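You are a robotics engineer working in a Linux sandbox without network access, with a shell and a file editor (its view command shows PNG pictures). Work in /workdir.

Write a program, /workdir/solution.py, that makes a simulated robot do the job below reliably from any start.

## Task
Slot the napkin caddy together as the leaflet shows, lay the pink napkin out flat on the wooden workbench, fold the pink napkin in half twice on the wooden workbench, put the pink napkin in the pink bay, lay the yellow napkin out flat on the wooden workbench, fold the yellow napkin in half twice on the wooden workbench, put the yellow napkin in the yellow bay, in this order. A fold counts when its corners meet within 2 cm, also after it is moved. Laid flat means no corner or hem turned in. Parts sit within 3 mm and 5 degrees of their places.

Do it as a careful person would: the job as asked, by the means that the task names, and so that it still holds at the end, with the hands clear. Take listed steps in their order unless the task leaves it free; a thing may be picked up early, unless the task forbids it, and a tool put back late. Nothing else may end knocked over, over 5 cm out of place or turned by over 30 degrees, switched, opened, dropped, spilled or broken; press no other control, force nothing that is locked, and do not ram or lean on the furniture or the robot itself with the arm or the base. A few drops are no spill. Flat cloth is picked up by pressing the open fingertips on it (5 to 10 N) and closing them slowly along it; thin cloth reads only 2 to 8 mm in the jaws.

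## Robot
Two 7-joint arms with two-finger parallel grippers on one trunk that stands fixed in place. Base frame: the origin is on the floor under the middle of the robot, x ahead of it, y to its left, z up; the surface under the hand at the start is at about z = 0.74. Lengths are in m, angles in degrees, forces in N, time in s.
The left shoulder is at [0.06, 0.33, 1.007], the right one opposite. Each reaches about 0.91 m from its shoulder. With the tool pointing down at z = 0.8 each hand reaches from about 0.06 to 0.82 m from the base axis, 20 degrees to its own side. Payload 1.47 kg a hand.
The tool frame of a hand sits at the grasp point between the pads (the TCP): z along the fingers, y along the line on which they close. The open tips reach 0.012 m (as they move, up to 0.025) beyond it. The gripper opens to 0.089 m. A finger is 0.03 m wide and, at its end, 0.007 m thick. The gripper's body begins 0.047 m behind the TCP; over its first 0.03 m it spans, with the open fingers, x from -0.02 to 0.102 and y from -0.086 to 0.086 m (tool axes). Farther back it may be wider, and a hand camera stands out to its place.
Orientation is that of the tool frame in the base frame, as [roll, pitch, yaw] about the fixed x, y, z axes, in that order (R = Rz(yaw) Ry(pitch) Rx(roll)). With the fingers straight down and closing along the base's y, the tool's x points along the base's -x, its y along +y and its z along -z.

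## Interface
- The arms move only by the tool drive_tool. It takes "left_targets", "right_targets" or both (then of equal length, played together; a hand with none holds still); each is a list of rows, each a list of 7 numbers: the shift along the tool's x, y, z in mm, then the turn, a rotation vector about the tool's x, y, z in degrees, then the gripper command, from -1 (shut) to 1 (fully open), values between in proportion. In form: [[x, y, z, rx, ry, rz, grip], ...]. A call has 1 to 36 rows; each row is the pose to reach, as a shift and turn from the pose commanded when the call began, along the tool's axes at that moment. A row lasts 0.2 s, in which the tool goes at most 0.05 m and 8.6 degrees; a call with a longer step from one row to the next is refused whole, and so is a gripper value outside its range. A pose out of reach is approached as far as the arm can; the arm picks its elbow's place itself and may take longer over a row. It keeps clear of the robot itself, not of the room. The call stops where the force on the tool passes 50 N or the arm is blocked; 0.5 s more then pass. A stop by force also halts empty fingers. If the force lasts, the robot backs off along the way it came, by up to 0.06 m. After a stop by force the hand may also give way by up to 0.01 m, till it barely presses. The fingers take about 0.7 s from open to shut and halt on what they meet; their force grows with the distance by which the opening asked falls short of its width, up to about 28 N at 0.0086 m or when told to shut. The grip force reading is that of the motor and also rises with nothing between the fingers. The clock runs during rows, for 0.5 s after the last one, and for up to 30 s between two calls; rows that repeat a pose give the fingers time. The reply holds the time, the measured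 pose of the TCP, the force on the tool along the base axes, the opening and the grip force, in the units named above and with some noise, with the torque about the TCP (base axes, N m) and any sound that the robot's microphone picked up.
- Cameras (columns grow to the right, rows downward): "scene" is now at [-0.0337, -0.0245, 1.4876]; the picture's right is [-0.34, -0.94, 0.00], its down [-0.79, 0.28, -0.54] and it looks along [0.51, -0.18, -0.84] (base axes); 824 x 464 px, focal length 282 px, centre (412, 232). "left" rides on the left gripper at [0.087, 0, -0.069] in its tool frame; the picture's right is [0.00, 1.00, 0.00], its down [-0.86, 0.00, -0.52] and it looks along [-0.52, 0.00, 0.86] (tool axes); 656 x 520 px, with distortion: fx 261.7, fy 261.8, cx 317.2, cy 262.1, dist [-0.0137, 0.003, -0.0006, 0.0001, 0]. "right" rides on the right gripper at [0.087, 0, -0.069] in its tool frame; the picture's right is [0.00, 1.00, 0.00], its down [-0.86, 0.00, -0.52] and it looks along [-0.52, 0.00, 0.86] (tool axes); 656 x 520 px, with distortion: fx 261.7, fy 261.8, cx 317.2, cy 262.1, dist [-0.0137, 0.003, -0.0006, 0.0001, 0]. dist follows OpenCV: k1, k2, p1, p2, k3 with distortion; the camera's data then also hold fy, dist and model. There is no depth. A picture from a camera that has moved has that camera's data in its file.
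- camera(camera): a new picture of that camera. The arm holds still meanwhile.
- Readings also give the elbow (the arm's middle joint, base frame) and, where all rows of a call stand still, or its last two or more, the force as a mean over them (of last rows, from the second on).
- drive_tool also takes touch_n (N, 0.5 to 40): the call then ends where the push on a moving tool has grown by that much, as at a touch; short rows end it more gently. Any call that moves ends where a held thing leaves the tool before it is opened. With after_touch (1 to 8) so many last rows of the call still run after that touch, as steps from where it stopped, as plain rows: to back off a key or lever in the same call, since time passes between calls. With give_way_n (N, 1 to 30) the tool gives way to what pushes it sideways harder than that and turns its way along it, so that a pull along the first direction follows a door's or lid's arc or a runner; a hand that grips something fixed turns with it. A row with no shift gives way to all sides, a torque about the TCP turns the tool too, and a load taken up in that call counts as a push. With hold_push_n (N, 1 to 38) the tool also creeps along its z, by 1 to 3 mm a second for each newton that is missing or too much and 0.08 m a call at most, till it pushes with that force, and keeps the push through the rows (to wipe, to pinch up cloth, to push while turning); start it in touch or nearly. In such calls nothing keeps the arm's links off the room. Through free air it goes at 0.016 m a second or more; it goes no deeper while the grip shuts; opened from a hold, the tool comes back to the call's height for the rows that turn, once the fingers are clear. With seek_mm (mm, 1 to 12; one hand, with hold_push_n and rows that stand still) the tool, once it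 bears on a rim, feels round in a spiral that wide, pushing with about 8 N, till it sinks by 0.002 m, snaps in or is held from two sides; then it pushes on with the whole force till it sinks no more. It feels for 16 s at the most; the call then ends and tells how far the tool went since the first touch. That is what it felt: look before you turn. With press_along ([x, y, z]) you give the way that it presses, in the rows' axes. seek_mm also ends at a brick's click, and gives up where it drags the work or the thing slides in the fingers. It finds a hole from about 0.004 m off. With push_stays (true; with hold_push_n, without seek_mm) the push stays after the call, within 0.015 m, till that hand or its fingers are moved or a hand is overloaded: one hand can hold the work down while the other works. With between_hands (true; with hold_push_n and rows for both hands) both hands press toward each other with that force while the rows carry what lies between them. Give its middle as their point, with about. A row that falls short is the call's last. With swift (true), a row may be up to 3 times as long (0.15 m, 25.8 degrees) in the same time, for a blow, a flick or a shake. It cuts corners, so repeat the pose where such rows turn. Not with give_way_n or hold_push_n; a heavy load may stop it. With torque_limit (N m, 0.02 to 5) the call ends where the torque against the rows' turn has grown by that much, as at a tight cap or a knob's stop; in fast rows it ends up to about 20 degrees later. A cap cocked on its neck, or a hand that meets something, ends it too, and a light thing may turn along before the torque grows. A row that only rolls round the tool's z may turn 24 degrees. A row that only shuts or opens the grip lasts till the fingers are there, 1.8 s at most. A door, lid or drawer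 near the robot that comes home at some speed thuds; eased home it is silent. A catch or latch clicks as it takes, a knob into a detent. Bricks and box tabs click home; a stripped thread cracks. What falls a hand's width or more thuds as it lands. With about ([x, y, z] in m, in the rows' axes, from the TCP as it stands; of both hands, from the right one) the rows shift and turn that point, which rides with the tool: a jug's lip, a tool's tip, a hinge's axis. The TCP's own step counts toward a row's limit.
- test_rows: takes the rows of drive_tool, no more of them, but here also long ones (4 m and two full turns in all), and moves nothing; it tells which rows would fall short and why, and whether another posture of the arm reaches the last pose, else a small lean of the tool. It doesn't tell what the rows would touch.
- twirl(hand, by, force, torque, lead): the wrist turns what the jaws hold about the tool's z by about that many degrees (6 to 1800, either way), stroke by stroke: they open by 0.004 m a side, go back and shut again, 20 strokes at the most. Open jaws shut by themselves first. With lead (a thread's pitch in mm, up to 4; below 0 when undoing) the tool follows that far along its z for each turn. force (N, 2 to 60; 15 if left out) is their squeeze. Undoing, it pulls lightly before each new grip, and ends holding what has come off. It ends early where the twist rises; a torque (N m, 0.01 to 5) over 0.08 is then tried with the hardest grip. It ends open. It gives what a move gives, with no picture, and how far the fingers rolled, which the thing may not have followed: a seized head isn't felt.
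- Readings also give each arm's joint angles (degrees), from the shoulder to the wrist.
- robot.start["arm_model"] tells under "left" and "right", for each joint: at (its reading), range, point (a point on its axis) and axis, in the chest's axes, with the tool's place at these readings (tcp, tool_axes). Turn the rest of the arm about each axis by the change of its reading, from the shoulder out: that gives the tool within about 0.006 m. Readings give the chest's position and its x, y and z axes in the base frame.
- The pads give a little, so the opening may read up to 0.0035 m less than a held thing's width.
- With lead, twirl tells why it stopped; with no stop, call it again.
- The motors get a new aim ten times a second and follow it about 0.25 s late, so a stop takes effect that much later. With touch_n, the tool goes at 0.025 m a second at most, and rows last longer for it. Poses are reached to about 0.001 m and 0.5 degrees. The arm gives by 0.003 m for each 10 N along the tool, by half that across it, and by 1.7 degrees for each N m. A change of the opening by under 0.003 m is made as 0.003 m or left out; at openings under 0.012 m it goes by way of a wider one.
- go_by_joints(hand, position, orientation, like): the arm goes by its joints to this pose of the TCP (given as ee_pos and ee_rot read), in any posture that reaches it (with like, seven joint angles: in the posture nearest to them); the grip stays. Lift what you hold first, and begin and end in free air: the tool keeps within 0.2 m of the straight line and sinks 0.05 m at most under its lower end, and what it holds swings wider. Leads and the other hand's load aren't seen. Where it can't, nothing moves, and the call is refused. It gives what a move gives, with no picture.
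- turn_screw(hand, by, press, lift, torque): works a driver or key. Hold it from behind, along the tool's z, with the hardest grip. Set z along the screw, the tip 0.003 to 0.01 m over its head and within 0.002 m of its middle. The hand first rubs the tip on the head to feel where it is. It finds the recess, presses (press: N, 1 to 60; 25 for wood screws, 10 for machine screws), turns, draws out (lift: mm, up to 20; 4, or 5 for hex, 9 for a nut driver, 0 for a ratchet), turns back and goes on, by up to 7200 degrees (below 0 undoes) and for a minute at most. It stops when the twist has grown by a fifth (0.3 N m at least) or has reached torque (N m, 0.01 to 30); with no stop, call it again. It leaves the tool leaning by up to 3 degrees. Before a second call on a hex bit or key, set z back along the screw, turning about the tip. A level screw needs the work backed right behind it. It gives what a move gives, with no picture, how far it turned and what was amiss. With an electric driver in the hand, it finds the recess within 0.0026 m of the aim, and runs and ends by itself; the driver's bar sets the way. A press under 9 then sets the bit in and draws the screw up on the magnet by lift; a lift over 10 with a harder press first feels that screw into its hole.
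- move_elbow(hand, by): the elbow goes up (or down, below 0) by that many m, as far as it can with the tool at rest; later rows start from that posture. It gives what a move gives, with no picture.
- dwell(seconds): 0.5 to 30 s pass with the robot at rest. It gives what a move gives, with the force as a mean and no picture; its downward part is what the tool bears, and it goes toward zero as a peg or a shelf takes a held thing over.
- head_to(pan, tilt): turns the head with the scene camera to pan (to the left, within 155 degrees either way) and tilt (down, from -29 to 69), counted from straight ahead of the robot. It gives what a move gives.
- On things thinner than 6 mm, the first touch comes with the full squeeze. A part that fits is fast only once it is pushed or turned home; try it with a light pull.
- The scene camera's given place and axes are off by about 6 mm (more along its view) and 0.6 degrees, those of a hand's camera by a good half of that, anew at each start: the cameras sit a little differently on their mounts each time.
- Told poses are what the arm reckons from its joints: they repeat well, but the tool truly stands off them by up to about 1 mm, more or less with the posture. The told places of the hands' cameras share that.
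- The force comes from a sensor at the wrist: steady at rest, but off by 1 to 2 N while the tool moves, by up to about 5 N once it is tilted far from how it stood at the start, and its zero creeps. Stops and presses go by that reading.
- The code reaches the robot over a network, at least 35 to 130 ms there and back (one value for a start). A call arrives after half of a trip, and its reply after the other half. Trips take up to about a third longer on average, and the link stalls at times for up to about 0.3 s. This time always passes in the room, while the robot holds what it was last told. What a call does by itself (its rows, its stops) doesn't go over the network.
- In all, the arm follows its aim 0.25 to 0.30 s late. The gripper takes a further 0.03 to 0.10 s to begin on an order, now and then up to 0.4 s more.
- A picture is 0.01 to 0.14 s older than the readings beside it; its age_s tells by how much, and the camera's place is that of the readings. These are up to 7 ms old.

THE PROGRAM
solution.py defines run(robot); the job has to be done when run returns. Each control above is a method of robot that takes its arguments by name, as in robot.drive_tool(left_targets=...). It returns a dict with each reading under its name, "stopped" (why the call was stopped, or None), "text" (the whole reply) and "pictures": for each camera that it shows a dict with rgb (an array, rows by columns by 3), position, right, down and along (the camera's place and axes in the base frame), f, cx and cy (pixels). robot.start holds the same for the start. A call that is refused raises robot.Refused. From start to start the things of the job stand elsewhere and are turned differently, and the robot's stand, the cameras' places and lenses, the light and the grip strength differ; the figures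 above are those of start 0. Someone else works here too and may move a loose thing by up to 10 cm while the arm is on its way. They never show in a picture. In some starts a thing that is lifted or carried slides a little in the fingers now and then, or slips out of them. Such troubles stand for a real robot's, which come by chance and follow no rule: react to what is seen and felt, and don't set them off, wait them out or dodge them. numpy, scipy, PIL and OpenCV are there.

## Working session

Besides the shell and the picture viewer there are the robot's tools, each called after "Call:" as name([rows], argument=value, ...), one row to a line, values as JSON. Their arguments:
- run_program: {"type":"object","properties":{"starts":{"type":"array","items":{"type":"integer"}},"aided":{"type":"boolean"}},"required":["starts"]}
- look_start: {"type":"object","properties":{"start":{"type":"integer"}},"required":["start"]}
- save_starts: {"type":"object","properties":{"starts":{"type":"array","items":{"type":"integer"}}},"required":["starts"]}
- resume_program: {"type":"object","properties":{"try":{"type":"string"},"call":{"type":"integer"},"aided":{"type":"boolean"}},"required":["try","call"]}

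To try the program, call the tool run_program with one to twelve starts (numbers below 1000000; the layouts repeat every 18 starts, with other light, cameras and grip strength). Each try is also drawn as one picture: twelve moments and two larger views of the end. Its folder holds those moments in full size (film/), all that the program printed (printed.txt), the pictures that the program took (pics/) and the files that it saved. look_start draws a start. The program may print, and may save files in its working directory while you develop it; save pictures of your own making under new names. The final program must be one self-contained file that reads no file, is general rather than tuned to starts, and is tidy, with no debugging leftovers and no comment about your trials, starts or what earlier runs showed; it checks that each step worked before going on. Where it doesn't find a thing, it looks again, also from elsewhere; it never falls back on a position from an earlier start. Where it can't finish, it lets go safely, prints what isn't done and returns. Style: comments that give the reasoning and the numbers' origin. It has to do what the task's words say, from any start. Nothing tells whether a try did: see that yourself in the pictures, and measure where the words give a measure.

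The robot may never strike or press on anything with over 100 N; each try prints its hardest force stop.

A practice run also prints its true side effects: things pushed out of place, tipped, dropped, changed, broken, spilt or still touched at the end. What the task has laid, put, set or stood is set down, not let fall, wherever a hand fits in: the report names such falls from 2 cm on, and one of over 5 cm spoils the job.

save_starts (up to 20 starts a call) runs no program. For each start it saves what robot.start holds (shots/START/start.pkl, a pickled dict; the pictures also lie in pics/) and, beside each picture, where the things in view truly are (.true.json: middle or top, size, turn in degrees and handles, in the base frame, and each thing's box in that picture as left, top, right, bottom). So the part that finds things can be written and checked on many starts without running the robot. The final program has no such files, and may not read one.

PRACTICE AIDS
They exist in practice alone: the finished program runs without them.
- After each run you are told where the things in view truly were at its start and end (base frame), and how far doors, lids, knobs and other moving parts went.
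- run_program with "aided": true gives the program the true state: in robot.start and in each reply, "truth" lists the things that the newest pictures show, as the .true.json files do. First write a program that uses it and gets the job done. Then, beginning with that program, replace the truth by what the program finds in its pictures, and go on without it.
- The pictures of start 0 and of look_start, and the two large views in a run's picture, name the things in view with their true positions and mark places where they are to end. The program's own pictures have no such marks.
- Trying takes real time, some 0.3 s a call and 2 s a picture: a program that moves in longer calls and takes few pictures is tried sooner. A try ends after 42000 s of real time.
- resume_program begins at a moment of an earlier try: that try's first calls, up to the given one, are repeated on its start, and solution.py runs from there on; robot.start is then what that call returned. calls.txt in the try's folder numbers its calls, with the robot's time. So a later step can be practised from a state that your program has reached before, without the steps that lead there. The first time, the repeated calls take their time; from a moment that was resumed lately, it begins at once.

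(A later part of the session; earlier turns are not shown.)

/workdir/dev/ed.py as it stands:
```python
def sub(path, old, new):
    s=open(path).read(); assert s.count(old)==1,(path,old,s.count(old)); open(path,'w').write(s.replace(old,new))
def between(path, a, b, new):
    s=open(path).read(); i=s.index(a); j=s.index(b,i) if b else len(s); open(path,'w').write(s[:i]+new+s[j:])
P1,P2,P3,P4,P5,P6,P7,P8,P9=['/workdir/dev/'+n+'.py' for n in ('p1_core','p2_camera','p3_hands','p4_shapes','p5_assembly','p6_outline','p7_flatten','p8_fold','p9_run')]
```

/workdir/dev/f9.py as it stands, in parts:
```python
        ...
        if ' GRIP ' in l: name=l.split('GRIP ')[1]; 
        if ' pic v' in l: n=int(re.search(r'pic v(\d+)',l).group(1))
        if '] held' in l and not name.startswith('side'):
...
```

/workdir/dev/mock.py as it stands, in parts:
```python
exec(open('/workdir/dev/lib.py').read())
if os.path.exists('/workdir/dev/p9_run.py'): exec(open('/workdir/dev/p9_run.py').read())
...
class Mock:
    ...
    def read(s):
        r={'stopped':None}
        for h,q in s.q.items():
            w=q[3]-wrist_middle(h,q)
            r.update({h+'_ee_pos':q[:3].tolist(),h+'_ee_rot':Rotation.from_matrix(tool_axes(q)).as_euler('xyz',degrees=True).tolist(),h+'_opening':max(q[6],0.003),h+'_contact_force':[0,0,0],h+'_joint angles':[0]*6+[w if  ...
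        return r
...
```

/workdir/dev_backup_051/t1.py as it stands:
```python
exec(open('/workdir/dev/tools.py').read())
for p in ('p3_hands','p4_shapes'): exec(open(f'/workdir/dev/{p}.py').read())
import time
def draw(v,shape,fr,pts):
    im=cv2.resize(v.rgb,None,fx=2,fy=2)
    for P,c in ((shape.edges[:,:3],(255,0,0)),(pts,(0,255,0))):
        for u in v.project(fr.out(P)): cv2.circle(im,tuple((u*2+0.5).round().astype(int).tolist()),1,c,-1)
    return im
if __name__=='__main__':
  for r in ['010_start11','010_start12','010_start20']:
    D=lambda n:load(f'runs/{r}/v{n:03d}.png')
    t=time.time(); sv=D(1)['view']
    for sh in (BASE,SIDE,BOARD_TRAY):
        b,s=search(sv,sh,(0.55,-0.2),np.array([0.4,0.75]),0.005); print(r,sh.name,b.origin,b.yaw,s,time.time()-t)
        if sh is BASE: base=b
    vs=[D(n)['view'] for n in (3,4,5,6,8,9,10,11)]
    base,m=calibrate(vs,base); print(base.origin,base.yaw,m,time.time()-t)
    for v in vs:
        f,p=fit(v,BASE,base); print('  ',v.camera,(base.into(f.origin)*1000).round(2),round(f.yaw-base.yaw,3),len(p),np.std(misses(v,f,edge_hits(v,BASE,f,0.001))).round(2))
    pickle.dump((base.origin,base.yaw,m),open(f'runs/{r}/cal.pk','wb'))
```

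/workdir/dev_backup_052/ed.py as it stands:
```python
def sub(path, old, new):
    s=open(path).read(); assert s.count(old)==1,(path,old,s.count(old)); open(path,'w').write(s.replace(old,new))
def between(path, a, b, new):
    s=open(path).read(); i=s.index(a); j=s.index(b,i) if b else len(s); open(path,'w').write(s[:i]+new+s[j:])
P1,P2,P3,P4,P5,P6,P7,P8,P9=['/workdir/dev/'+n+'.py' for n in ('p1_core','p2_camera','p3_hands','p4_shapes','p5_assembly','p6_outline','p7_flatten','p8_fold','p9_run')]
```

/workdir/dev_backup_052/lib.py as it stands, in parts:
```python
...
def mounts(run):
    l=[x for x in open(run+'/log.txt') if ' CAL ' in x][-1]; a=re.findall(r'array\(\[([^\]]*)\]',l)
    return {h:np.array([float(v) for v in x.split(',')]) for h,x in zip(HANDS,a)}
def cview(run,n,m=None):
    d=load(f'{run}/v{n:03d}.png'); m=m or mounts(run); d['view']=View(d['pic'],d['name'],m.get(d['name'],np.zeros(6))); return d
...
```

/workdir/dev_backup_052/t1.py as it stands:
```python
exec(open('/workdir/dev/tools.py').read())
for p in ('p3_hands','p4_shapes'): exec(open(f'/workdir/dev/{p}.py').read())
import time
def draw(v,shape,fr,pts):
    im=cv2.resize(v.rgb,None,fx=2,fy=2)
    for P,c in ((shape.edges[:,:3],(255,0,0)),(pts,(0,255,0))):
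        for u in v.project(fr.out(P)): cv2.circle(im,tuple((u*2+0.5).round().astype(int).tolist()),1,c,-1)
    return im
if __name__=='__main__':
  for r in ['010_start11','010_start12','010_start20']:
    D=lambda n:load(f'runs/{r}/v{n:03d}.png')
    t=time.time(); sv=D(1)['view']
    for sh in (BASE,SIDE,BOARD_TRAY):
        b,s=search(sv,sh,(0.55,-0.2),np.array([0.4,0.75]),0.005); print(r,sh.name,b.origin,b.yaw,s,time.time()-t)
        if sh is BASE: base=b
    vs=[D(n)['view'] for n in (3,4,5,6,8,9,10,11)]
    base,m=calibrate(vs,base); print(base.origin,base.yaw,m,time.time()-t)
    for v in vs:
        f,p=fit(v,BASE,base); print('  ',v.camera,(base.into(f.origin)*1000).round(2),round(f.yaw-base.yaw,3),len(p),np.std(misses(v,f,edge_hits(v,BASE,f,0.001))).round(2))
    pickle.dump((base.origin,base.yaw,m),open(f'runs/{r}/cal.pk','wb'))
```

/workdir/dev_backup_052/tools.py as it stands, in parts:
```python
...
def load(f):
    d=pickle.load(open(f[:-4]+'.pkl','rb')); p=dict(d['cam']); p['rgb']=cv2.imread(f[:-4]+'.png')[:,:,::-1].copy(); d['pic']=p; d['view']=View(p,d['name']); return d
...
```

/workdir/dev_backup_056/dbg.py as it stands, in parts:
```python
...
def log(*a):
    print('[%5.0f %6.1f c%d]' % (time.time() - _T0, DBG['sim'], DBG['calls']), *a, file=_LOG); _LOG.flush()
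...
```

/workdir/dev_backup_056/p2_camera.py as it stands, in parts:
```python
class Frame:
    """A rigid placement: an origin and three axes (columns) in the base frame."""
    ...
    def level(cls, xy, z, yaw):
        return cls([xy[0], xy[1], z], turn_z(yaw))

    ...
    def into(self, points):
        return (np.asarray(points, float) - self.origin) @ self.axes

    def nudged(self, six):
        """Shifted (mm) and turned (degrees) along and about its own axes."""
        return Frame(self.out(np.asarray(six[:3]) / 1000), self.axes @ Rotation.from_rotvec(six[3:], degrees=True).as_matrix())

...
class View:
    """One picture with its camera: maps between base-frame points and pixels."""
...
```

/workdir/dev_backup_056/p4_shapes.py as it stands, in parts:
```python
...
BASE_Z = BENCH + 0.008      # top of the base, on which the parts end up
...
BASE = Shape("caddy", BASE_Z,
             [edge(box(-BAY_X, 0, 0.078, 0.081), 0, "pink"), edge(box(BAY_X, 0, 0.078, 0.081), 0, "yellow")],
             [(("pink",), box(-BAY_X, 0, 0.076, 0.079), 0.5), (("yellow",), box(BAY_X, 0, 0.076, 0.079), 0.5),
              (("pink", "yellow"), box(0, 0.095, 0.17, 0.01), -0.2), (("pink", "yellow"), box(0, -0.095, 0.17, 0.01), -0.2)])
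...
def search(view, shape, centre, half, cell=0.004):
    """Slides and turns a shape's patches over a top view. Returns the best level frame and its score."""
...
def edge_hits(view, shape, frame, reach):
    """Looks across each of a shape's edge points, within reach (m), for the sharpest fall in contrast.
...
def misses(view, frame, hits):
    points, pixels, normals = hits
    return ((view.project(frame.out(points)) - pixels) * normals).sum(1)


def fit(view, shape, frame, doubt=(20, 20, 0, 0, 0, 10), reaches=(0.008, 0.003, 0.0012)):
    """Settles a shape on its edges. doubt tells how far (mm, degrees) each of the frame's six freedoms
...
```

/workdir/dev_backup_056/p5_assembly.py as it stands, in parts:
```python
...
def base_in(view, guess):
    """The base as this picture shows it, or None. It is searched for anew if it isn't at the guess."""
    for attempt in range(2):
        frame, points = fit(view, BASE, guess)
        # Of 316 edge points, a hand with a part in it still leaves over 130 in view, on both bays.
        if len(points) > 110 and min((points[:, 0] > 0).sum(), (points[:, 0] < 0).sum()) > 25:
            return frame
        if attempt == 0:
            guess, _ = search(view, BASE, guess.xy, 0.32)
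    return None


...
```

View /workdir/dev/v.png

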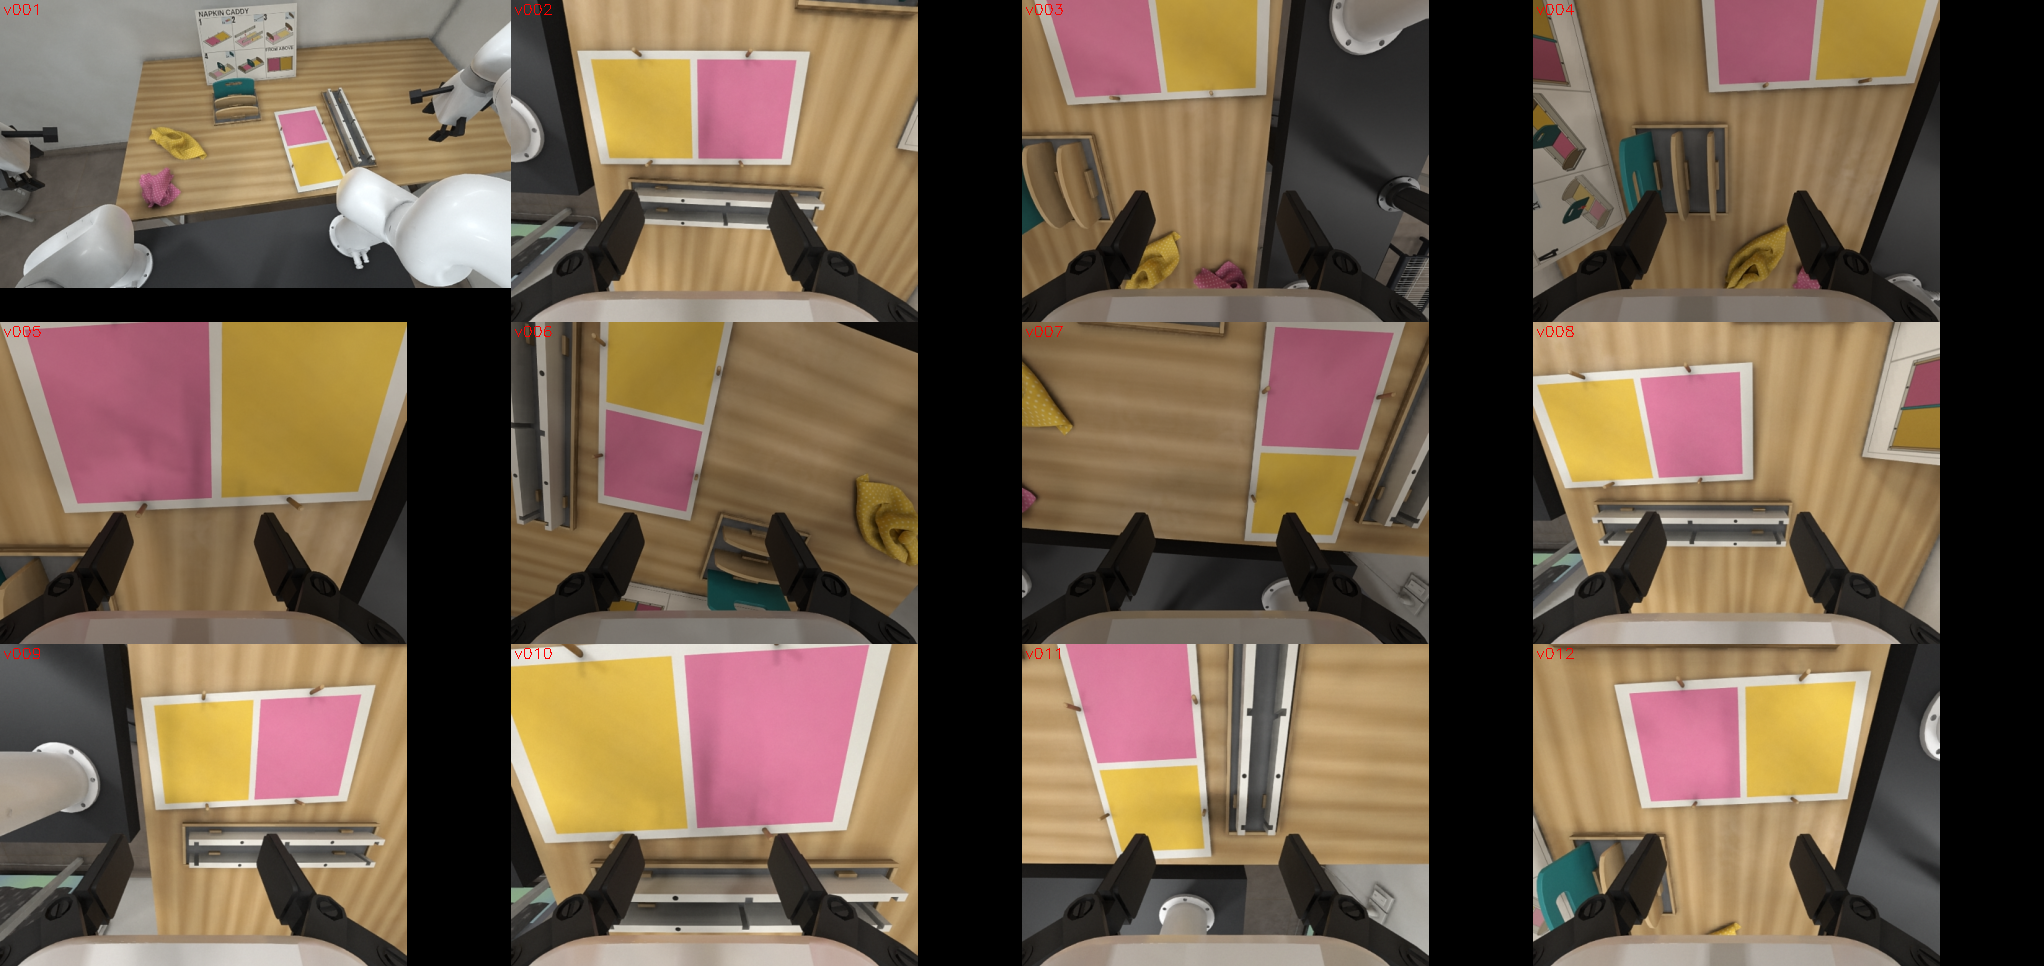

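```bash
cd /workdir; cat dev/lib.py; sed -n 60,75p dev/p5_assembly.py; cat dev/p3_hands.py; cat dev/p2_camera.py
```

```text
__name__='x'; exec(open('/workdir/dev/t1.py').read()); log=lambda *a:None; state=peek=log
import os
for p in ('p5_assembly','p6_outline','p7_flatten','p8_fold'):
    if os.path.exists(f'/workdir/dev/{p}.py'): exec(open(f'/workdir/dev/{p}.py').read())
class W: pass
def mounts(run):
    l=[x for x in open(run+'/log.txt') if ' CAL ' in x][-1]; a=re.findall(r'array\(\[([^\]]*)\]',l)
    return {h:np.array([float(v) for v in x.split(',')]) for h,x in zip(HANDS,a)}
def cview(run,n,m=None):
    d=load(f'{run}/v{n:03d}.png'); m=m or mounts(run); d['view']=View(d['pic'],d['name'],m.get(d['name'],np.zeros(6))); return d
LEFT=[.308,.408,.558,.558,.408,.408,.408,.458,.458,.458,.458,.408,.258,.508,.458,.408,.458,.458]
X0=[.25,.25,.25,.3,.25,.25,.25,.25,.2,.2,.2,.2,.2,.25,.3,.25,.2,.2]
        base, mounts, strain = calibrate(views, worker.caddy)
        log('CAL', base.origin, base.yaw, mounts, strain)
        if strain < 1.5:
            worker.mounts.update(mounts)
            worker.caddy = Frame.level(base.xy, BASE_Z, base.yaw)
            return
    raise Failed("the hand cameras could not be calibrated")


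def find_side(worker):
    """A side that stands beside the base, with its grooves toward its frame's +y."""
    for guess in places_to_try(worker, SIDE, worker.last_seen.get(SIDE)):
        view = from_above(worker, guess, 0.28)
        guess, _ = search(view, SIDE, guess.xy, 0.3, 0.003)
        frame, points = max((fit(view, SIDE, guess.nudged([0, 0, 0, 0, 0, turn])) for turn in (0, 180)), key=lambda f: len(f[1]))
        log('side', frame.origin, frame.yaw, len(points))


BENCH = 0.74
TRAVEL_Z = 0.93             # a board in the hand then clears the divider's top (0.848) by 15 mm
PARKING = {"left": pose((0.27, 0.47), 1.0, 110.0, 0, 0), "right": pose((0.27, -0.55), 1.0, -110.0, 0, 0)}


def other(hand):
    return HANDS[hand == "left"]


def reach_left(hand, q):
    """Metres of reach to spare. From the arm model: the wrist's centre is 0.247 behind the TCP and
    0.076 beside the tool's axis, and upper arm and forearm span 0.645."""
    along = tool_axes(q)[:, 2]
    wrist = q[:3] - 0.247 * along - [*SHOULDER[hand], 1.007]
    return 0.645 - np.hypot(np.linalg.norm(wrist - (wrist @ along) * along) - 0.076, wrist @ along)


def room_left(hand, q):
    """Metres to spare toward the shoulder: the elbow folds no further than to 0.18 from it at the
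    bench's level, and to 0.12 at 0.3 above."""
    wrist = q[:2] - 0.247 * tool_axes(q)[:2, 2]
    return np.linalg.norm(wrist - SHOULDER[hand]) - np.interp(q[2], (0.766, 1.05), (0.18, 0.12))


def reachable(hand, q, room=0.005):
    return reach_left(hand, q) > 0.008 and room_left(hand, q) > room and abs(q[3] - wrist_middle(hand, q)) < 168


def wound(hand, xy, yaw, period=360.0):
    """Of the yaws that differ by whole periods, the one that leaves the wrist most room."""
    middle = wrist_middle(hand, xy)
    return middle + wrap(yaw - middle, period)


def look_pose(hand, xy, height, yaw, pitch=13.0):
    """The camera above a place, or as near to that as the arm gets. Leaning by 13 degrees puts
    the place in the middle of that part of the picture which the fingers leave free."""
    q = pose(xy, BENCH + height, yaw, pitch, 0, FULL_GAP)
    q[:3] -= tool_axes(q) @ CAMERA_IN_TOOL
    while reach_left(hand, q) < 0.015:
        q[:2] += 0.01 * unit(SHOULDER[hand] - q[:2])
    while room_left(hand, q) < 0.01:
        q[0] += 0.01
    return q


class Worker(Arms):
    """The arms with their cameras, and what has been learnt about the bench so far."""

    def __init__(self, robot):
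        super().__init__(robot)
        self.mounts = {camera: np.zeros(6) for camera in (*HANDS, "scene")}
        self.parked = set()
        self.caddy = None
        self.last_seen = {}

    def tool(self, hand):
        return Frame(self.at(hand)[:3], self.axes(hand))

    def view(self, camera):
        return View(self.picture(camera), camera, self.mounts[camera])

    def travel(self, goals, height=TRAVEL_Z):
        """Empty hands go up, across and down to {hand: pose}."""
        self.parked -= set(goals)
        far = [h for h, q in goals.items() if np.linalg.norm(q[:2] - self.aim[h][:2]) > 0.1 or abs(q[3] - self.aim[h][3]) > 40]
        low = [h for h in goals if self.aim[h][2] < (height if h in far else min(height, goals[h][2])) - 0.01]
        if low:
            self.move({h: [pose(z=height)] for h in low})
        for h in far:
            self.swing(h, np.where(np.arange(7) == 2, max(height, goals[h][2]), goals[h]))
        return self.move({h: [pose(q, max(q[2], self.aim[h][2]), *q[3:]), q, q] for h, q in goals.items()})

    def park(self, *hands):
        goals = {h: PARKING[h] for h in hands if h not in self.parked}
        if goals:
            self.travel(goals)
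            self.parked |= set(goals)

    def look(self, hand, xy, height, yaw, pitch=13.0):
        """A picture from above a place, with the other hand out of the way."""
        self.park(other(hand))
        self.travel({hand: look_pose(hand, xy, height, yaw, pitch)})
        return self.view(hand)


class Frame:
    """A rigid placement: an origin and three axes (columns) in the base frame."""

    def __init__(self, origin, axes):
        self.origin, self.axes = np.array(origin, float), axes

    @classmethod
    def level(cls, xy, z, yaw):
        return cls([xy[0], xy[1], z], turn_z(yaw))

    @property
    def xy(self):
        return self.origin[:2]

    @property
    def yaw(self):
        return heading(self.axes[:, 0])

    def out(self, local):
        return self.origin + np.asarray(local, float) @ self.axes.T

    def into(self, points):
        return (np.asarray(points, float) - self.origin) @ self.axes

    def nudged(self, six):
        """Shifted (mm) and turned (degrees) along and about its own axes."""
        return Frame(self.out(np.asarray(six[:3]) / 1000), self.axes @ Rotation.from_rotvec(six[3:], degrees=True).as_matrix())

    def carried(self, before, after):
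        """Where this frame gets to if it rides on something that goes from before to after."""
        return Frame(after.out(before.into(self.origin)), after.axes @ before.axes.T @ self.axes)


class View:
    """One picture with its camera: maps between base-frame points and pixels."""

    def __init__(self, picture, camera="scene", mount=np.zeros(6)):
        self.rgb, self.camera = picture["rgb"], camera
        axes = np.column_stack([picture["right"], picture["down"], picture["along"]])
        self.told = Frame(picture["position"], Rotation.from_matrix(axes).as_matrix())
        self.frame = self.told.nudged(mount)
        self.lens = np.array([[picture["f"], 0, picture["cx"]], [0, picture.get("fy", picture["f"]), picture["cy"]], [0, 0, 1]])
        self.dist = np.array(picture.get("dist", np.zeros(5)), float)
        self.smooth = cv2.GaussianBlur(self.rgb.astype(np.float32), (0, 0), 0.7)
        self.wood = wood_hue(self.rgb)

    def project(self, points):
        local = self.frame.into(points)
        depth = np.maximum(local[..., 2], 1e-4)
        x, y = np.clip(local[..., 0] / depth, -2, 2), np.clip(local[..., 1] / depth, -2, 2)
        k1, k2, p1, p2, k3 = self.dist
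        r2 = x * x + y * y
        radial = 1 + r2 * (k1 + r2 * (k2 + r2 * k3))
        u = x * radial + 2 * p1 * x * y + p2 * (r2 + 2 * x * x)
        v = y * radial + p1 * (r2 + 2 * y * y) + 2 * p2 * x * y
        return np.stack([u * self.lens[0, 0] + self.lens[0, 2], v * self.lens[1, 1] + self.lens[1, 2]], -1)

    def sees(self, pixels):
        """True where a pixel is in the picture and clear of the hand's own wide-open fingers."""
        u, v = pixels[..., 0], pixels[..., 1]
        inside = (u > 1) & (v > 1) & (u < self.rgb.shape[1] - 2) & (v < self.rgb.shape[0] - 2)
        if self.camera == "scene":
            return inside
        # The open fingers rise from row 440 to row 295, 85 to 190 px either side of the middle.
        side = np.abs(u - self.lens[0, 2])
        return inside & (v < 440) & ((v < 290) | (side < 75) | (side > 150 + 1.1 * (v - 290)))

    def rays(self, pixels):
        flat = cv2.undistortPoints(np.asarray(pixels, float).reshape(-1, 1, 2), self.lens, self.dist).reshape(-1, 2)
        return np.column_stack([flat, np.ones(len(flat))]) @ self.frame.axes.T

    def on_plane(self, pixels, z):
        rays = self.rays(pixels)
        return self.frame.origin + rays * ((z - self.frame.origin[2]) / rays[:, 2])[:, None]


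class TopView:
    """A picture redrawn as a map of a level plane: rows run along x, columns along y."""

    def __init__(self, view, centre, half, z, cell=0.001):
        self.view, self.cell, self.z = view, cell, z
        self.corner = np.asarray(centre[:2]) - half
        count = (2 * np.broadcast_to(half, 2) / cell).astype(int)
        grid = self.place(np.moveaxis(np.indices(count), 0, -1))
        pixels = view.project(np.dstack([grid, np.full(count, z)])).astype(np.float32)
        self.rgb = cv2.remap(view.rgb, pixels[..., 0], pixels[..., 1], cv2.INTER_CUBIC)
        self.seen = view.sees(pixels)
        self.wood = view.wood
        self.grid = grid

    def place(self, cells):
        return self.corner + np.asarray(cells) * self.cell

    def sample(self, image, places):
        cells = (np.asarray(places) - self.corner) / self.cell
        return ndimage.map_coordinates(image.astype(np.float32), np.moveaxis(cells, -1, 0), order=1)


def hues(rgb, blur=0.8):
    """Log ratios red/green and green/blue: shade leaves them alone, a colour cast only shifts them."""
    logs = np.log(cv2.GaussianBlur(rgb.astype(np.float32), (0, 0), blur) + 4.0)
    return logs[..., 0] - logs[..., 1], logs[..., 1] - logs[..., 2]


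def wood_hue(rgb):
    """The bench's two ratios and its brightness in this picture; it is the commonest tan thing in view."""
    red, green = hues(rgb)
    tan = (red > 0.05) & (red < 0.4) & (green > 0.18) & (green < 0.58) & (rgb.max(2) > 60)
    if tan.sum() < 500:
        return 0.2, 0.37, 130.0
    return np.median(red[tan]), np.median(green[tan]), np.median(rgb[..., 1][tan])


def colour_masks(rgb, wood):
    """Sorts pixels by their ratios, counted from the bench's: pink is at (+0.4, -0.55), yellow at
    (0, +0.5), teal at (-1, -0.3), white and grey at (-0.18, -0.31). The cuts lie half way."""
    red, green = hues(rgb)
    red, green, light = red - wood[0], green - wood[1], rgb[..., 1] / wood[2]
    lit = rgb.max(2) > 30
    plain = lit & (np.abs(red + 0.18) < 0.13) & (np.abs(green + 0.33) < 0.17)
    return {"pink": lit & (red - green > 0.45) & (red > 0.08),
            "yellow": lit & (red - green < -0.25) & (red > -0.2) & (green > 0.22),
            "teal": lit & (red < -0.55) & (green < 0),
            "wood": lit & (np.abs(red) < 0.13) & (np.abs(green) < 0.17),
            "white": plain & (light > 0.95),
            "grey": plain & (light <= 0.95)}
```

```bash
cd /workdir; cat > dev/c1.py <<'E'
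import sys,glob
exec(open('/workdir/dev/lib.py').read())
for run in sys.argv[1:]:
    T=[t for t in load(f'{run}/v002.png')['truth'] if 'base' in t['name'] or 'caddy' in t['name']]
    d=load(f'{run}/v002.png'); v=View(d['pic'],d['name'])
    g,_=search(v,BASE,(0.45,-0.25),0.4); b=base_in(v,g)
    out=[]
    for n in range(3,13):
        d=load(f'{run}/v{n:03d}.png'); view=View(d['pic'],d['name'])
        own, _ = fit(view, BASE, b, (20, 20, 5, 1, 1, 10), (0.02, 0.008, 0.003))
        found = edge_hits(view, BASE, own, 0.0015)
        good = np.abs(misses(view, own, found)) < 0.8
        out.append('%d/%d'%(good.sum(),len(good)))
    print(run[-12:],np.round(b.xy,2),round(b.yaw),*out)
E
python3 dev/c1.py runs/056_* runs/054_*
```

```text
056_start132 [ 0.47 -0.29] 0 215/215 195/195 316/316 305/305 260/261 316/316 316/316 316/316 256/256 316/316
056_start133 [ 0.47 -0.24] 0 218/218 198/198 316/316 295/295 260/260 316/316 316/316 316/316 259/260 316/316
056_start134 [ 0.4  -0.22] -5 214/214 194/194 288/288 266/266 264/264 316/316 316/316 292/292 257/257 316/316
056_start135 [ 0.55 -0.23] 2 218/218 186/186 314/314 301/301 257/257 316/316 316/316 279/279 259/259 316/316
056_start136 [ 0.42 -0.24] 0 218/218 194/194 316/316 273/273 260/261 316/316 316/316 316/316 256/256 316/316
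056_start137 [ 0.4  -0.28] -177 206/206 185/185 252/252 259/259 296/296 316/316 316/316 297/297 260/260 316/316
056_start138 [ 0.45 -0.41] -11 238/238 167/167 240/240 312/312 279/279 316/316 316/316 280/281 266/266 316/316
056_start139 [ 0.47 -0.19] 0 222/222 198/198 316/316 282/282 260/260 316/316 316/316 316/316 259/259 316/316
056_start140 [ 0.52 -0.23] 0 218/218 199/199 316/316 304/305 258/259 316/316 316/316 238/238 254/254 316/316
056_start141 [ 0.47 -0.29] 0 219/219 198/198 316/316 307/307 262/263 316/316 316/316 316/316 258/258 316/316
056_start142 [ 0.42 -0.24] 0 209/209 159/159 230/230 261/261 256/256 316/316 316/316 314/314 263/263 316/316
056_start143 [ 0.43 -0.24] 0 223/223 205/205 316/316 279/279 274/275 316/316 316/316 316/316 261/261 316/316
054_start120 [ 0.45 -0.42] -12 234/234 158/158 210/210 300/303 261/261 316/316 316/316 254/255 254/254 316/316
054_start121 [ 0.47 -0.19] 0 218/218 198/198 316/316 276/276 253/255 316/316 316/316 316/316 261/261 316/316
054_start122 [ 0.52 -0.25] 0 226/226 206/206 316/316 303/304 263/263 316/316 316/316 316/316 260/261 316/316
054_start123 [ 0.47 -0.29] 0 206/206 185/185 233/233 289/289 252/252 316/316 316/316 316/316 256/256 316/316
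054_start124 [ 0.42 -0.24] 0 214/214 190/190 316/316 272/272 256/257 316/316 316/316 316/316 254/254 316/316
054_start125 [ 0.42 -0.24] 0 217/217 194/194 316/316 278/278 260/260 316/316 316/316 316/316 253/253 316/316
054_start126 [ 0.47 -0.39] -1 217/217 159/159 206/206 291/292 260/260 316/316 316/316 245/245 256/256 316/316
054_start127 [ 0.48 -0.29] 1 214/214 191/191 316/316 294/294 254/254 316/316 316/316 316/316 260/261 316/316
054_start128 [ 0.47 -0.14] 0 214/214 190/190 316/316 265/265 254/254 316/316 316/316 316/316 256/256 316/316
054_start129 [ 0.52 -0.14] 0 218/218 198/198 316/316 293/293 259/259 316/316 316/316 316/316 255/255 316/316
054_start130 [ 0.54 -0.26] -2 223/223 198/198 316/316 299/299 259/259 316/316 316/316 316/316 261/261 316/316
054_start131 [ 0.47 -0.29] 0 214/214 194/194 304/304 307/307 255/255 316/316 316/316 316/316 256/256 316/316
```

```bash
cd /workdir; sed -n 75,358p dev/p5_assembly.py
```

```text
        log('side', frame.origin, frame.yaw, len(points))
        if len(points) > 0.65 * len(SIDE.edges) and abs(worker.caddy.into(frame.origin)[1]) > SIDE_Y + 0.01:
            worker.last_seen[SIDE] = frame
            return frame
    raise Failed("a side was not found")


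def board_in(view, shape, guess, reach):
    """A board that stands in its tray near the guess, or None. Both faces of its top must show
    farther out than the cleats that hold it, which would else pass for a board."""
    frame, _ = fit(view, shape, guess, reaches=(reach, 0.005, 0.003))
    top = edge_hits(view, shape, frame, 0.003)[0]
    top = top[(top[:, 2] > 0) & (np.abs(top[:, 0]) > 0.04)]
    log(shape.name, frame.origin, frame.yaw, (top[:, 1] > 0).sum(), (top[:, 1] < 0).sum())
    return frame if min((top[:, 1] > 0).sum(), (top[:, 1] < 0).sum()) > 6 else None


def find_board(worker, shape):
    """The divider, or the nearer of the end boards that are left in the tray."""
    for guess in places_to_try(worker, DIVIDER, worker.last_seen.get(DIVIDER)):
        xy = guess.xy - [BOARD_PITCH, 0]
        hand = nearer_hand(xy)
        inward = 90 if hand == "left" else -90          # the camera leads, which saves reach
        view = worker.look(hand, xy, 0.34, inward)
        tray, score = search(view, BOARD_TRAY, xy, 0.25)
        log('tray', tray.origin, tray.yaw, score)
        if score < 0.65:
            continue
        slots = [tray.nudged([1000 * BOARD_PITCH * k, 0, 0, 0, 0, 90]) for k in (-1, 0, 1)]
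        worker.last_seen[DIVIDER] = slots[2]
        for slot in slots[2:] if shape is DIVIDER else slots[:2]:
            view = worker.look(hand, slot.xy, 0.27, inward + wrap(slot.yaw - 90, 180))
            frame = board_in(view, shape, slot, 0.018)
            if frame is not None:
                return frame
    raise Failed("the " + shape.name + " was not found")


def grip_pose(hand, shape, frame, flip, pitch, gap=0.0):
    """Over a part's middle, with the fingertips 20 mm down its faces."""
    return pose(frame.xy, frame.origin[2] + shape.height + 0.005, wound(hand, frame.xy, frame.yaw + flip), pitch, 0, gap)


def sighting_place(caddy, shape, target, camera_side):
    """Where a held part stands out against the base: a side over the bays, a board with the end
    that is under the camera over the pink one. Its underside then clears the sides by 13 mm."""
    if shape is SIDE:
        spot = caddy.out(caddy.into(target.origin) * [1, 0.6, 1])
    else:
        spot = caddy.out([-0.07, 0, 0]) - 0.06 * np.append(unit(camera_side[:2]), 0)
    return Frame(spot + [0, 0, 0.045], target.axes)


def choose_grip(caddy, shape, source, targets):
    """The place, hand, way round and lean with which the arm reaches all it has to, as upright as may be."""
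    options = []
    for target, hand, flip, pitch in itertools.product(targets, HANDS, (0, 180), (0, 10, 20, 30, 40, 50)):
        sighted = sighting_place(caddy, shape, target, -direction(target.yaw + flip))
        poses = [grip_pose(hand, shape, frame, flip, pitch) for frame in (source, sighted, target)]
        if all(reachable(hand, pose(q, z, *q[3:]), 0.04) for q in poses for z in (q[2], TRAVEL_Z)):
            winding = max(abs(q[3] - wrist_middle(hand, q)) for q in poses)
            spare = min(reach_left(hand, q) for q in poses)
            cost = pitch + np.abs(np.diff([q[3] for q in poses])).sum() / 4 + winding / 20 - 200 * min(spare, 0.05)
            options.append((cost, len(options), (target, hand, flip, pitch)))
    if not options:
        raise Failed("no hand reaches both the " + shape.name + " and its place")
    return min(options)[2]


class Carried:
    """A rigid part in a hand."""

    def __init__(self, worker, hand, shape, frame):
        self.worker, self.hand, self.shape = worker, hand, shape
        self.taken_at = worker.aim[hand].copy()
        self.seen_at(frame)

    def seen_at(self, frame):
        self.part, self.tool = frame, self.worker.tool(self.hand)

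    def frame(self):
        return self.part.carried(self.tool, self.worker.tool(self.hand))

    def held(self):
        return abs(self.worker.opening(self.hand) - self.shape.thickness) < 0.003

    def pose_for(self, frame):
        """The hand's pose that brings the part to a frame."""
        tool = self.tool.carried(self.part, frame)
        yaw, pitch, roll = Rotation.from_matrix(tool.axes @ FINGERS_DOWN).as_euler("ZYX", degrees=True)
        return pose(tool.xy, tool.origin[2], wound(self.hand, tool.xy, yaw), pitch, -roll, 0)

    def bring(self, goal, height):
        self.worker.go(self.hand, pose(z=height), pose(goal, height, *goal[3:]), goal, goal, goal, step=0.03)
        return self.held()


def take_part(worker, hand, shape, frame, flip, pitch):
    """Looks once more from just above, then grips and lifts a little. Returns None if that fails."""
    worker.park(other(hand))
    grip = grip_pose(hand, shape, frame, flip, pitch, 0.03)
    worker.travel({hand: pose(grip, OVER_PARTS, *grip[3:])})
    view = worker.view(hand)
    if shape is SIDE:
        frame, points = fit(view, SIDE, frame)
        frame = frame if len(points) > 90 else None
    else:
        frame = board_in(view, shape, frame, 0.008)
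    if frame is None:
        return None
    grip = grip_pose(hand, shape, frame, flip, pitch, 0.03)
    worker.go(hand, pose(grip, OVER_PARTS, *grip[3:]))
    if not worker.go(hand, grip, step=0.01, touch_n=8):
        worker.still({hand: [0, 0]})
        part = Carried(worker, hand, shape, frame)
        if part.held():
            worker.shift(hand, [0, 0, 0.02], step=0.01)
        if part.held():
            return part
    worker.still({hand: [0.03]})
    worker.go(hand, pose(z=OVER_PARTS))
    return None


def sight(part, place):
    """Measures the held part and the base in one picture, so that the camera's own error drops out."""
    worker, hand, shape = part.worker, part.hand, part.shape
    model = SIDE if shape is SIDE else board_shape(shape.name, shape.height, "teal" if shape is DIVIDER else "wood on pink")
    for _ in range(4):
        target = place(worker.caddy)
        camera_side = tool_axes(part.pose_for(target))[:, 0]
        if not part.bring(part.pose_for(sighting_place(worker.caddy, shape, target, camera_side)), TRAVEL_Z):
            return False
        view = worker.view(hand)
        base = base_in(view, worker.caddy)
        if base is None:
            worker.go(hand, pose(z=1.02), pose(), pose())
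            worker.caddy = base_in(worker.view(hand), worker.caddy) or worker.caddy
            continue
        moved = np.linalg.norm(base.xy - worker.caddy.xy)
        log('base', (worker.caddy.into(base.origin) * 1000).round(2), base.yaw - worker.caddy.yaw)
        worker.caddy = base
        if moved < 0.015:
            # The pads fix a part across its thickness; along them it may have slid.
            doubt = (10, 1, 3, 0, 3, 0.5) if shape is SIDE else (10, 1, 0, 0, 0, 0.5)
            found, points = fit(view, model, part.frame(), doubt, (0.012 if shape is SIDE else 0.006, 0.003, 0.0012))
            log('held', (part.frame().into(found.origin) * 1000).round(2), Rotation.from_matrix(part.frame().axes.T @ found.axes).as_rotvec(degrees=True).round(2), len(points), (np.abs(points[:, 0]) > 0.087).sum())
            if len(points) > 30:
                part.seen_at(found)
            return True
    return False


def caught_ends(shape, off):
    """Which ends of a part land on the rim if it is off by (along, across, across at an end through a
    turn). Grooves leave 0.5 mm each way; the dowels' round tips guide a hole in from a little farther."""
    ends = np.array([-1, 1])
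    along, across = off[..., :1], np.abs(off[..., 1:2] + ends * off[..., 2:])
    return np.hypot(along, across) > 0.0008 if shape is SIDE else (ends * along > 0.0005) | (across > 0.0005)


def feel_in(part, seat):
    """Dips the part 2 mm into its joints, no more: on a rim it would tip in the pads. Force and torque tell
    which end is caught, that rules out guesses at the true seat, and the best one left is tried next."""
    worker, hand = part.worker, part.hand
    rim = DOWEL_HEIGHT if part.shape is SIDE else SIDE.height
    along, across, _ = turn_z(seat[3]).T
    to_pose = np.zeros((3, 7))
    to_pose[0, :3], to_pose[1, :3], to_pose[2, 3] = along, across, np.degrees(1 / BAY_X)
    guesses = np.random.default_rng(0).normal(0, [0.0009, 0.0008, 0.0005], (1500, 3))
    odds, aim = np.ones(len(guesses)), np.zeros(3)
    for _ in range(8):
        above = seat + aim @ to_pose + pose((0, 0), rim + 0.011, 0, 0, 0, 0)
        worker.go(hand, pose(z=max(above[2], worker.aim[hand][2])), pose(above, KEEP, *above[3:]), above, above, above, step=0.03)
        force, torque = worker.force(hand), worker.torque(hand)
        for height in (0.008, 0.005, 0.002, 0, -0.0022):      # from high up, since it may have slid down in the pads
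            worker.go(hand, pose(z=seat[2] + rim + height), pose(), pose(), pose())
            push = (worker.force(hand) - force)[2]
            if push > 1.3:              # three times the noise of a reading at rest
                break
        else:
            return True
        lever = -(worker.torque(hand) - torque) @ across / push
        off = worker.at(hand) - seat
        off = np.array([off[:3] @ along, off[:3] @ across, np.radians(off[3]) * BAY_X])
        log('caught', (aim * 1000).round(2), (off * 1000).round(2), height, push, lever)
        odds *= np.where((caught_ends(part.shape, off - guesses) == [lever < 0.035, lever > -0.035]).all(1), 1, 0.05)
        aim = guesses[(~caught_ends(part.shape, guesses[:, None] - guesses).any(2) @ odds).argmax()]
    return False


def press_home(part, seat):
    """Down to the base and a firm push. True if the part got there, give or take a slide in the pads:
    with one end left on a rim, its middle would stop at least 12 mm high."""
    worker, hand = part.worker, part.hand
    worker.go(hand, pose(z=seat[2] - 0.004), step=0.004, touch_n=8)
    log('down', (worker.at(hand) - seat) * [1000, 1000, 1000, 1, 1, 1, 1])
    if worker.at(hand)[2] - seat[2] > 0.0105:
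        return False
    worker.still({hand: [0] * 4}, hold_push_n=12, press_along=(tool_axes(seat).T @ [0, 0, -1]).tolist())
    return part.held()


def put_back(part):
    """Stands a part where it came from, which also sets it straight for the next grip. If it
    stops high, it is on a cleat, and the hand tries a little to either side."""
    worker, hand, goal = part.worker, part.hand, part.taken_at
    for aside in (0, 0.0015, -0.0015, 0.003, -0.003):
        above = pose(goal[:2] + aside * direction(goal[3] + 90), goal[2] + 0.04, *goal[3:])
        if not part.held() or not part.bring(above, above[2] if aside else TRAVEL_Z):
            break
        worker.go(hand, pose(z=goal[2] - 0.012), step=0.004, touch_n=5)
        log('back', (worker.at(hand) - goal)[2] * 1000)
        if worker.at(hand)[2] < goal[2] + 0.012:
            break
    worker.still({hand: [0.03]})
    worker.go(hand, pose(z=TRAVEL_Z))


def check_top(worker, hand, shape, place):
    """Presses on a part's top with the shut fingertips: that seats it and measures its height."""
    touching = BASE_Z + shape.height + TIP_REACH
    worker.go(hand, pose(z=touching + 0.02))
    upright = pose(place.xy, touching + 0.012, worker.aim[hand][3], 0, 0, 0.03)
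    if not reachable(hand, upright):
        worker.park(hand)
        hand = other(hand)
        upright[3] = wound(hand, place.xy, place.yaw, 180)
    worker.travel({hand: upright})
    worker.still({hand: [0]})
    for force in (10, 25):
        worker.go(hand, pose(z=touching - 0.008), step=0.004, touch_n=force)
        proud = worker.at(hand)[2] - touching
        log('top', proud * 1000)
        if proud < 0.002:
            break
    worker.go(hand, pose(z=OVER_PARTS + 0.01))
    if abs(proud) > 0.003:
        raise Failed("the %s stands %.0f mm off its seat" % (shape.name, proud * 1000))


def fit_part(worker, shape, source, places):
    """Takes a part and seats it at one of the places (functions of the base's frame), which it returns."""
    targets = [place(worker.caddy) for place in places]
    target, hand, flip, pitch = choose_grip(worker.caddy, shape, source, targets)
    place = places[targets.index(target)]
    log('GRIP', shape.name, hand, flip, pitch)
    part = take_part(worker, hand, shape, source, flip, pitch)
    if part is None:
        return None
    for _ in range(2):
        if not sight(part, place):
            break
        seat = part.pose_for(place(worker.caddy))
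        if feel_in(part, seat) and press_home(part, seat):
            worker.still({hand: [0.03]})
            check_top(worker, hand, shape, place(worker.caddy))
            return place
    put_back(part)
    return None


def assemble(worker):
    """The leaflet's order: both sides with their grooves inward, both end boards, then the divider."""
    def at(x, y, yaw):
        return lambda base: base.nudged([1000 * x, 1000 * y, 0, 0, 0, yaw])

    calibrate_cameras(worker)
    steps = ((SIDE, [(0, -SIDE_Y, [0]), (0, SIDE_Y, [180])]),
             (END_BOARD, [(END_X, 0, [90, -90]), (-END_X, 0, [90, -90])]),
             (DIVIDER, [(0, 0, [90, -90])]))
    for shape, spots in steps:
        failures = 0
        while spots:
            source = find_side(worker) if shape is SIDE else find_board(worker, shape)
            places = {at(x, y, yaw): (x, y, yaws) for x, y, yaws in spots for yaw in yaws}
            done = fit_part(worker, shape, source, list(places))
            if done:
                spots.remove(places[done])
            else:
                failures += 1
                if failures > 4:
                    raise Failed("the " + shape.name + " could not be fitted")
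                find_caddy(worker)
```

```bash
cd /workdir; cat > dev/c2.py <<'E'
import sys,glob
exec(open('/workdir/dev/lib.py').read())
for run in sys.argv[1:]:
    L=open(run+'/log.txt').read().split('\n')
    cal=[l for l in L if ' CAL ' in l][-1]
    if 'None' in cal: continue
    a=re.search(r'CAL \[([^\]]*)\] (\S+)',cal); o=[float(x) for x in a[1].split()]; base=Frame.level(o[:2],BASE_Z,float(a[2]))
    m=mounts(run); pics=[]; out=[]
    for i,l in enumerate(L):
        k=re.search(r'pic v(\d+) (\w+)',l)
        if k: pics.append((int(k[1]),k[2]))
        kind=None
        if '] base ' in l: kind,n='h',pics[-1][0]
        if '] EDGES' in l: kind,n='s',pics[-2][0]
        if '] BAY' in l:
            j=[x for x in L[:i] if ' TP ' in x]
            prev=[x for x in j if 'upright' in x][-1]; idx=L.index(prev)
            n=[int(re.search(r'pic v(\d+)',x)[1]) for x in L[idx:i] if 'pic v' in x][0]; kind='b'
        if kind:
            v=cview(run,n,m)['view']; f,p=fit(v,BASE,base)
            f2,p2=fit(v,BASE,base.nudged([20,0,0,0,0,0])); f3,p3=fit(v,BASE,base.nudged([-12,0,0,0,0,0]))
            ac=lambda p:(np.abs(p[:,1])<0.0805).sum()
            out.append('%s%d/%d(%d/%d,%d/%d:%.0f)'%(kind,ac(p),len(p),ac(p2),len(p2),ac(p3),len(p3),1000*f.into(f3.origin)[0]))
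    print(run[-3:],*out)
E
python3 dev/c2.py runs/056_start13[2-68] runs/056_start14[03]
```

```text
132 h83/195(1/101,1/100:-30) h82/194(1/103,0/104:-12) h106/174(0/59,0/64:-12) h124/197(0/65,0/67:-13) h160/242(0/0,0/0:-13) s122/199(0/57,1/78:-6) b72/137(22/82,13/69:-18) s116/201(11/83,18/95:-7) b77/140(35/89,0/63:-13)
133 h83/184(0/96,83/184:-0) h86/194(1/99,86/195:-0) h94/163(0/62,0/64:-13) h146/244(0/79,0/88:-14) h160/274(0/0,0/0:-14) s155/225(0/0,0/67:-11) b90/155(1/61,12/68:-18) s141/211(8/70,18/80:-14) b94/158(39/93,1/63:-15)
134 h84/192(1/102,83/191:-0) h76/175(0/102,76/177:-0) h123/196(0/66,0/67:-13) h125/196(0/63,0/64:-13) h147/202(0/49,0/53:-13) h146/200(67/67,0/46:-14) h138/194(0/49,0/49:-14) s82/158(0/61,0/63:-14) b86/166(28/94,5/78:-17) s78/143(7/65,16/74:-18) b73/123(30/73,1/51:-7)
135 h85/187(1/85,85/185:-0) h70/151(1/68,70/151:-0) h121/187(0/58,0/64:-12) h119/188(0/59,0/63:-12) h156/253(0/82,0/88:-12) s91/178(3/3,0/60:-12)
136 h83/192(1/103,83/192:-0) h83/195(1/105,0/109:-13) h113/183(0/62,0/64:-12) h129/198(0/62,0/67:-13) h154/266(0/99,0/107:-13) s126/217(0/0,40/40:-225) b89/154(29/88,11/68:-18) s110/195(3/84,11/96:-16) b63/136(19/81,2/74:-14)
138 h71/184(1/103,1/103:-25) h84/177(1/80,1/75:-41) h115/187(0/61,0/63:-13) h121/191(0/63,0/65:-14) h152/256(0/89,0/95:-14) s126/236(0/0,0/0:-13) b74/157(1/77,6/83:-17) s122/228(19/113,13/106:-12)
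140 h82/192(1/96,82/192:-0) h85/195(0/98,0/105:-12) h112/179(0/58,0/61:-13) h160/240(0/4,0/12:-5) h158/237(0/72,0/75:-11) s153/225(0/73,0/77:-13) b77/144(22/82,27/88:-10) s157/246(6/89,17/95:-17) b71/155(10/87,2/79:-18)
143 h80/193(0/98,80/193:0) h88/197(1/96,0/102:-13) h125/185(0/54,0/54:-13) h128/201(0/66,0/68:-13) h142/195(0/58,0/54:-12) s63/134(0/68,0/70:-13) b66/144(22/89,15/87:-18) s73/137(5/67,9/74:-12)
```

```bash
cd /workdir; python3 - <<'E'
exec(open('/workdir/dev/ed.py').read())
sub(P5,'''        # Of 316 edge points, a hand with a part in it still leaves over 130 in view, on both bays.
        if len(points) > 110 and min((points[:, 0] > 0).sum(), (points[:, 0] < 0).sum()) > 25:
''','''        # Of 316 edge points, a hand with a part in it still leaves over 120 in view, on both bays.
        # Half are on the cross edges, which alone tell whether the base is shifted along its length.
        x, y = points[:, :2].T
        if len(points) > 110 and min((x > 0).sum(), (x < 0).sum()) > 25 and (np.abs(y) < 0.0805).sum() > 45:
''')
E
grep -E " TP |STATE (FLAT|FOLD|INBAY)" runs/056_start136/log.txt | head -16 | cut -c1-230; python3 dev/zoomc.py 400 0.15 056_136:p:44,45,46,47,48,49; cat dev/zoomc.py | head -30
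```

```text
[ 1723  605.7 c350] STATE FLAT open 0.97 top 0.751 d [253, 250, 248, 250, 352, 355] [[0.219, -0.015, 0.743], [0.472, -0.011, 0.741], [0.464, 0.239, 0.751], [0.216, 0.235, 0.744]] 
[ 1822  642.2 c368] STATE FOLD1 open 0.5 top 0.764 d [38, 232, 5, 252, 251, 233] [[0.22, -0.02, 0.743], [0.244, 0.001, 0.764], [0.214, 0.231, 0.742], [0.219, 0.232, 0.743]] 
[ 1953  678.4 c387] STATE FOLD2 open 0.27 top 0.761 d [34, 27, 9, 17, 22, 29] [[0.269, 0.228, 0.742], [0.297, 0.249, 0.742], [0.288, 0.226, 0.753], [0.28, 0.229, 0.756]] 
[ 2047  702.9 c401] TP face v50 left D -15,-2,10 BAC 21,3,24 -2,1,3 1,2,5 sp 32
[ 2110  709.5 c403] TP lifted v51 left D -15,-1,9 BAC 22,1,25 -2,1,5 1,2,5 sp 33
[ 2201  720.9 c408] TP around v52 right D -57,0,10 BAC 25,0,22 4,0,0 4,-1,4 sp 33
[ 2217  722.6 c410] TP shut v53 right D -57,-1,10 BAC 25,0,22 5,0,-1 4,-1,4 sp 33
[ 2237  724.9 c413] TP lgone v54 right D -16,38,9 BAC -11,-36,26 -37,-45,7 -39,-45,9 sp 60
[ 2297  732.4 c417] TP upright v55 right D -54,15,11 BAC 25,-15,24 7,-31,2 7,-38,4 sp 39
[ 2379  741.9 c421] TP turned v57 right D -53,3,9 BAC 25,-1,24 9,-19,2 3,-28,7 sp 39
[ 2428  746.8 c423] TP laid v58 right D -52,2,6 BAC 23,0,27 3,-13,3 -6,-15,9 sp 37
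[ 2447  749.3 c425] TP up v59 right D -53,-54,113 BAC 25,21,13 1,-4,7 -8,-1,8 sp 40
[ 2456  754.4 c429] STATE INBAY open 0.26 top 0.765 d [35, 35, 9, 11, 8, 40] [[0.4, -0.303, 0.757], [0.375, -0.279, 0.75], [0.399, -0.305, 0.749], [0.408, -0.302, 0.749]] 
[ 3091  950.5 c533] STATE FLAT open 0.98 top 0.751 d [247, 248, 249, 252, 360, 344] [[0.467, 0.246, 0.749], [0.22, 0.233, 0.746], [0.219, -0.015, 0.745], [0.468, -0.006, 0.751]] 
[ 5890 1851.3 c1006] STATE FLAT open 0.97 top 0.752 d [249, 248, 249, 253, 353, 353] [[0.471, -0.013, 0.745], [0.221, -0.013, 0.745], [0.219, 0.235, 0.741], [0.468, 0.24, 0.75]] 
[ 5990 1883.3 c1021] STATE FOLD1 open 0.51 top 0.753 d [10, 249, 9, 253, 256, 246] [[0.225, -0.02, 0.751], [0.22, -0.013, 0.745], [0.221, 0.236, 0.741], [0.215, 0.233, 0.747]] 
exec(open('/workdir/dev/lib.py').read())
# zoomc.py px half run:colour:n,... : raw-picture zoom round the true corners (mean), labelled
px=int(sys.argv[1]); half=float(sys.argv[2]); ims=[]
for a in sys.argv[3:]:
    r,col,ns=a.split(':'); r='/workdir/runs/'+r.replace('_','_start'); m=mounts(r) if ' CAL ' in open(r+'/log.txt').read() else {'x':0}
    for n in ns.split(','):
        d=cview(r,int(n),m); T=thing(d,{'p':'pink','y':'yellow'}[col]+' napkin'); v=d['view']
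        if T is None: ims.append(cv2.resize(v.rgb[20:480,88:548],(px,px))); continue
        c=np.array(T['own_corners']); mid=np.median(c,0); u=v.project(mid); h=half*262/np.linalg.norm(mid-v.frame.origin); k=px/2/h
        im=cv2.warpAffine(v.rgb,np.array([[k,0,px/2-k*u[0]],[0,k,px/2-k*u[1]]]),(px,px),flags=cv2.INTER_CUBIC)
        for i,p in enumerate(c):
            q=tuple(int(x) for x in (v.project(p)-u)*k+px/2); cv2.circle(im,q,2,(0,0,255),-1); cv2.putText(im,'%d:%d'%(i,round((p[2]-c[:,2].min())*1000)),(q[0]+3,q[1]-3),0,0.4,(0,0,255),1)
        cv2.putText(im,'%s v%s'%(a.split(':')[0][-3:],n),(2,px-4),0,0.45,(0,255,0),1); ims.append(im)
n=1800//px; grid([ims[i:i+n] for i in range(0,len(ims),n)],'/workdir/dev/v.png')
```

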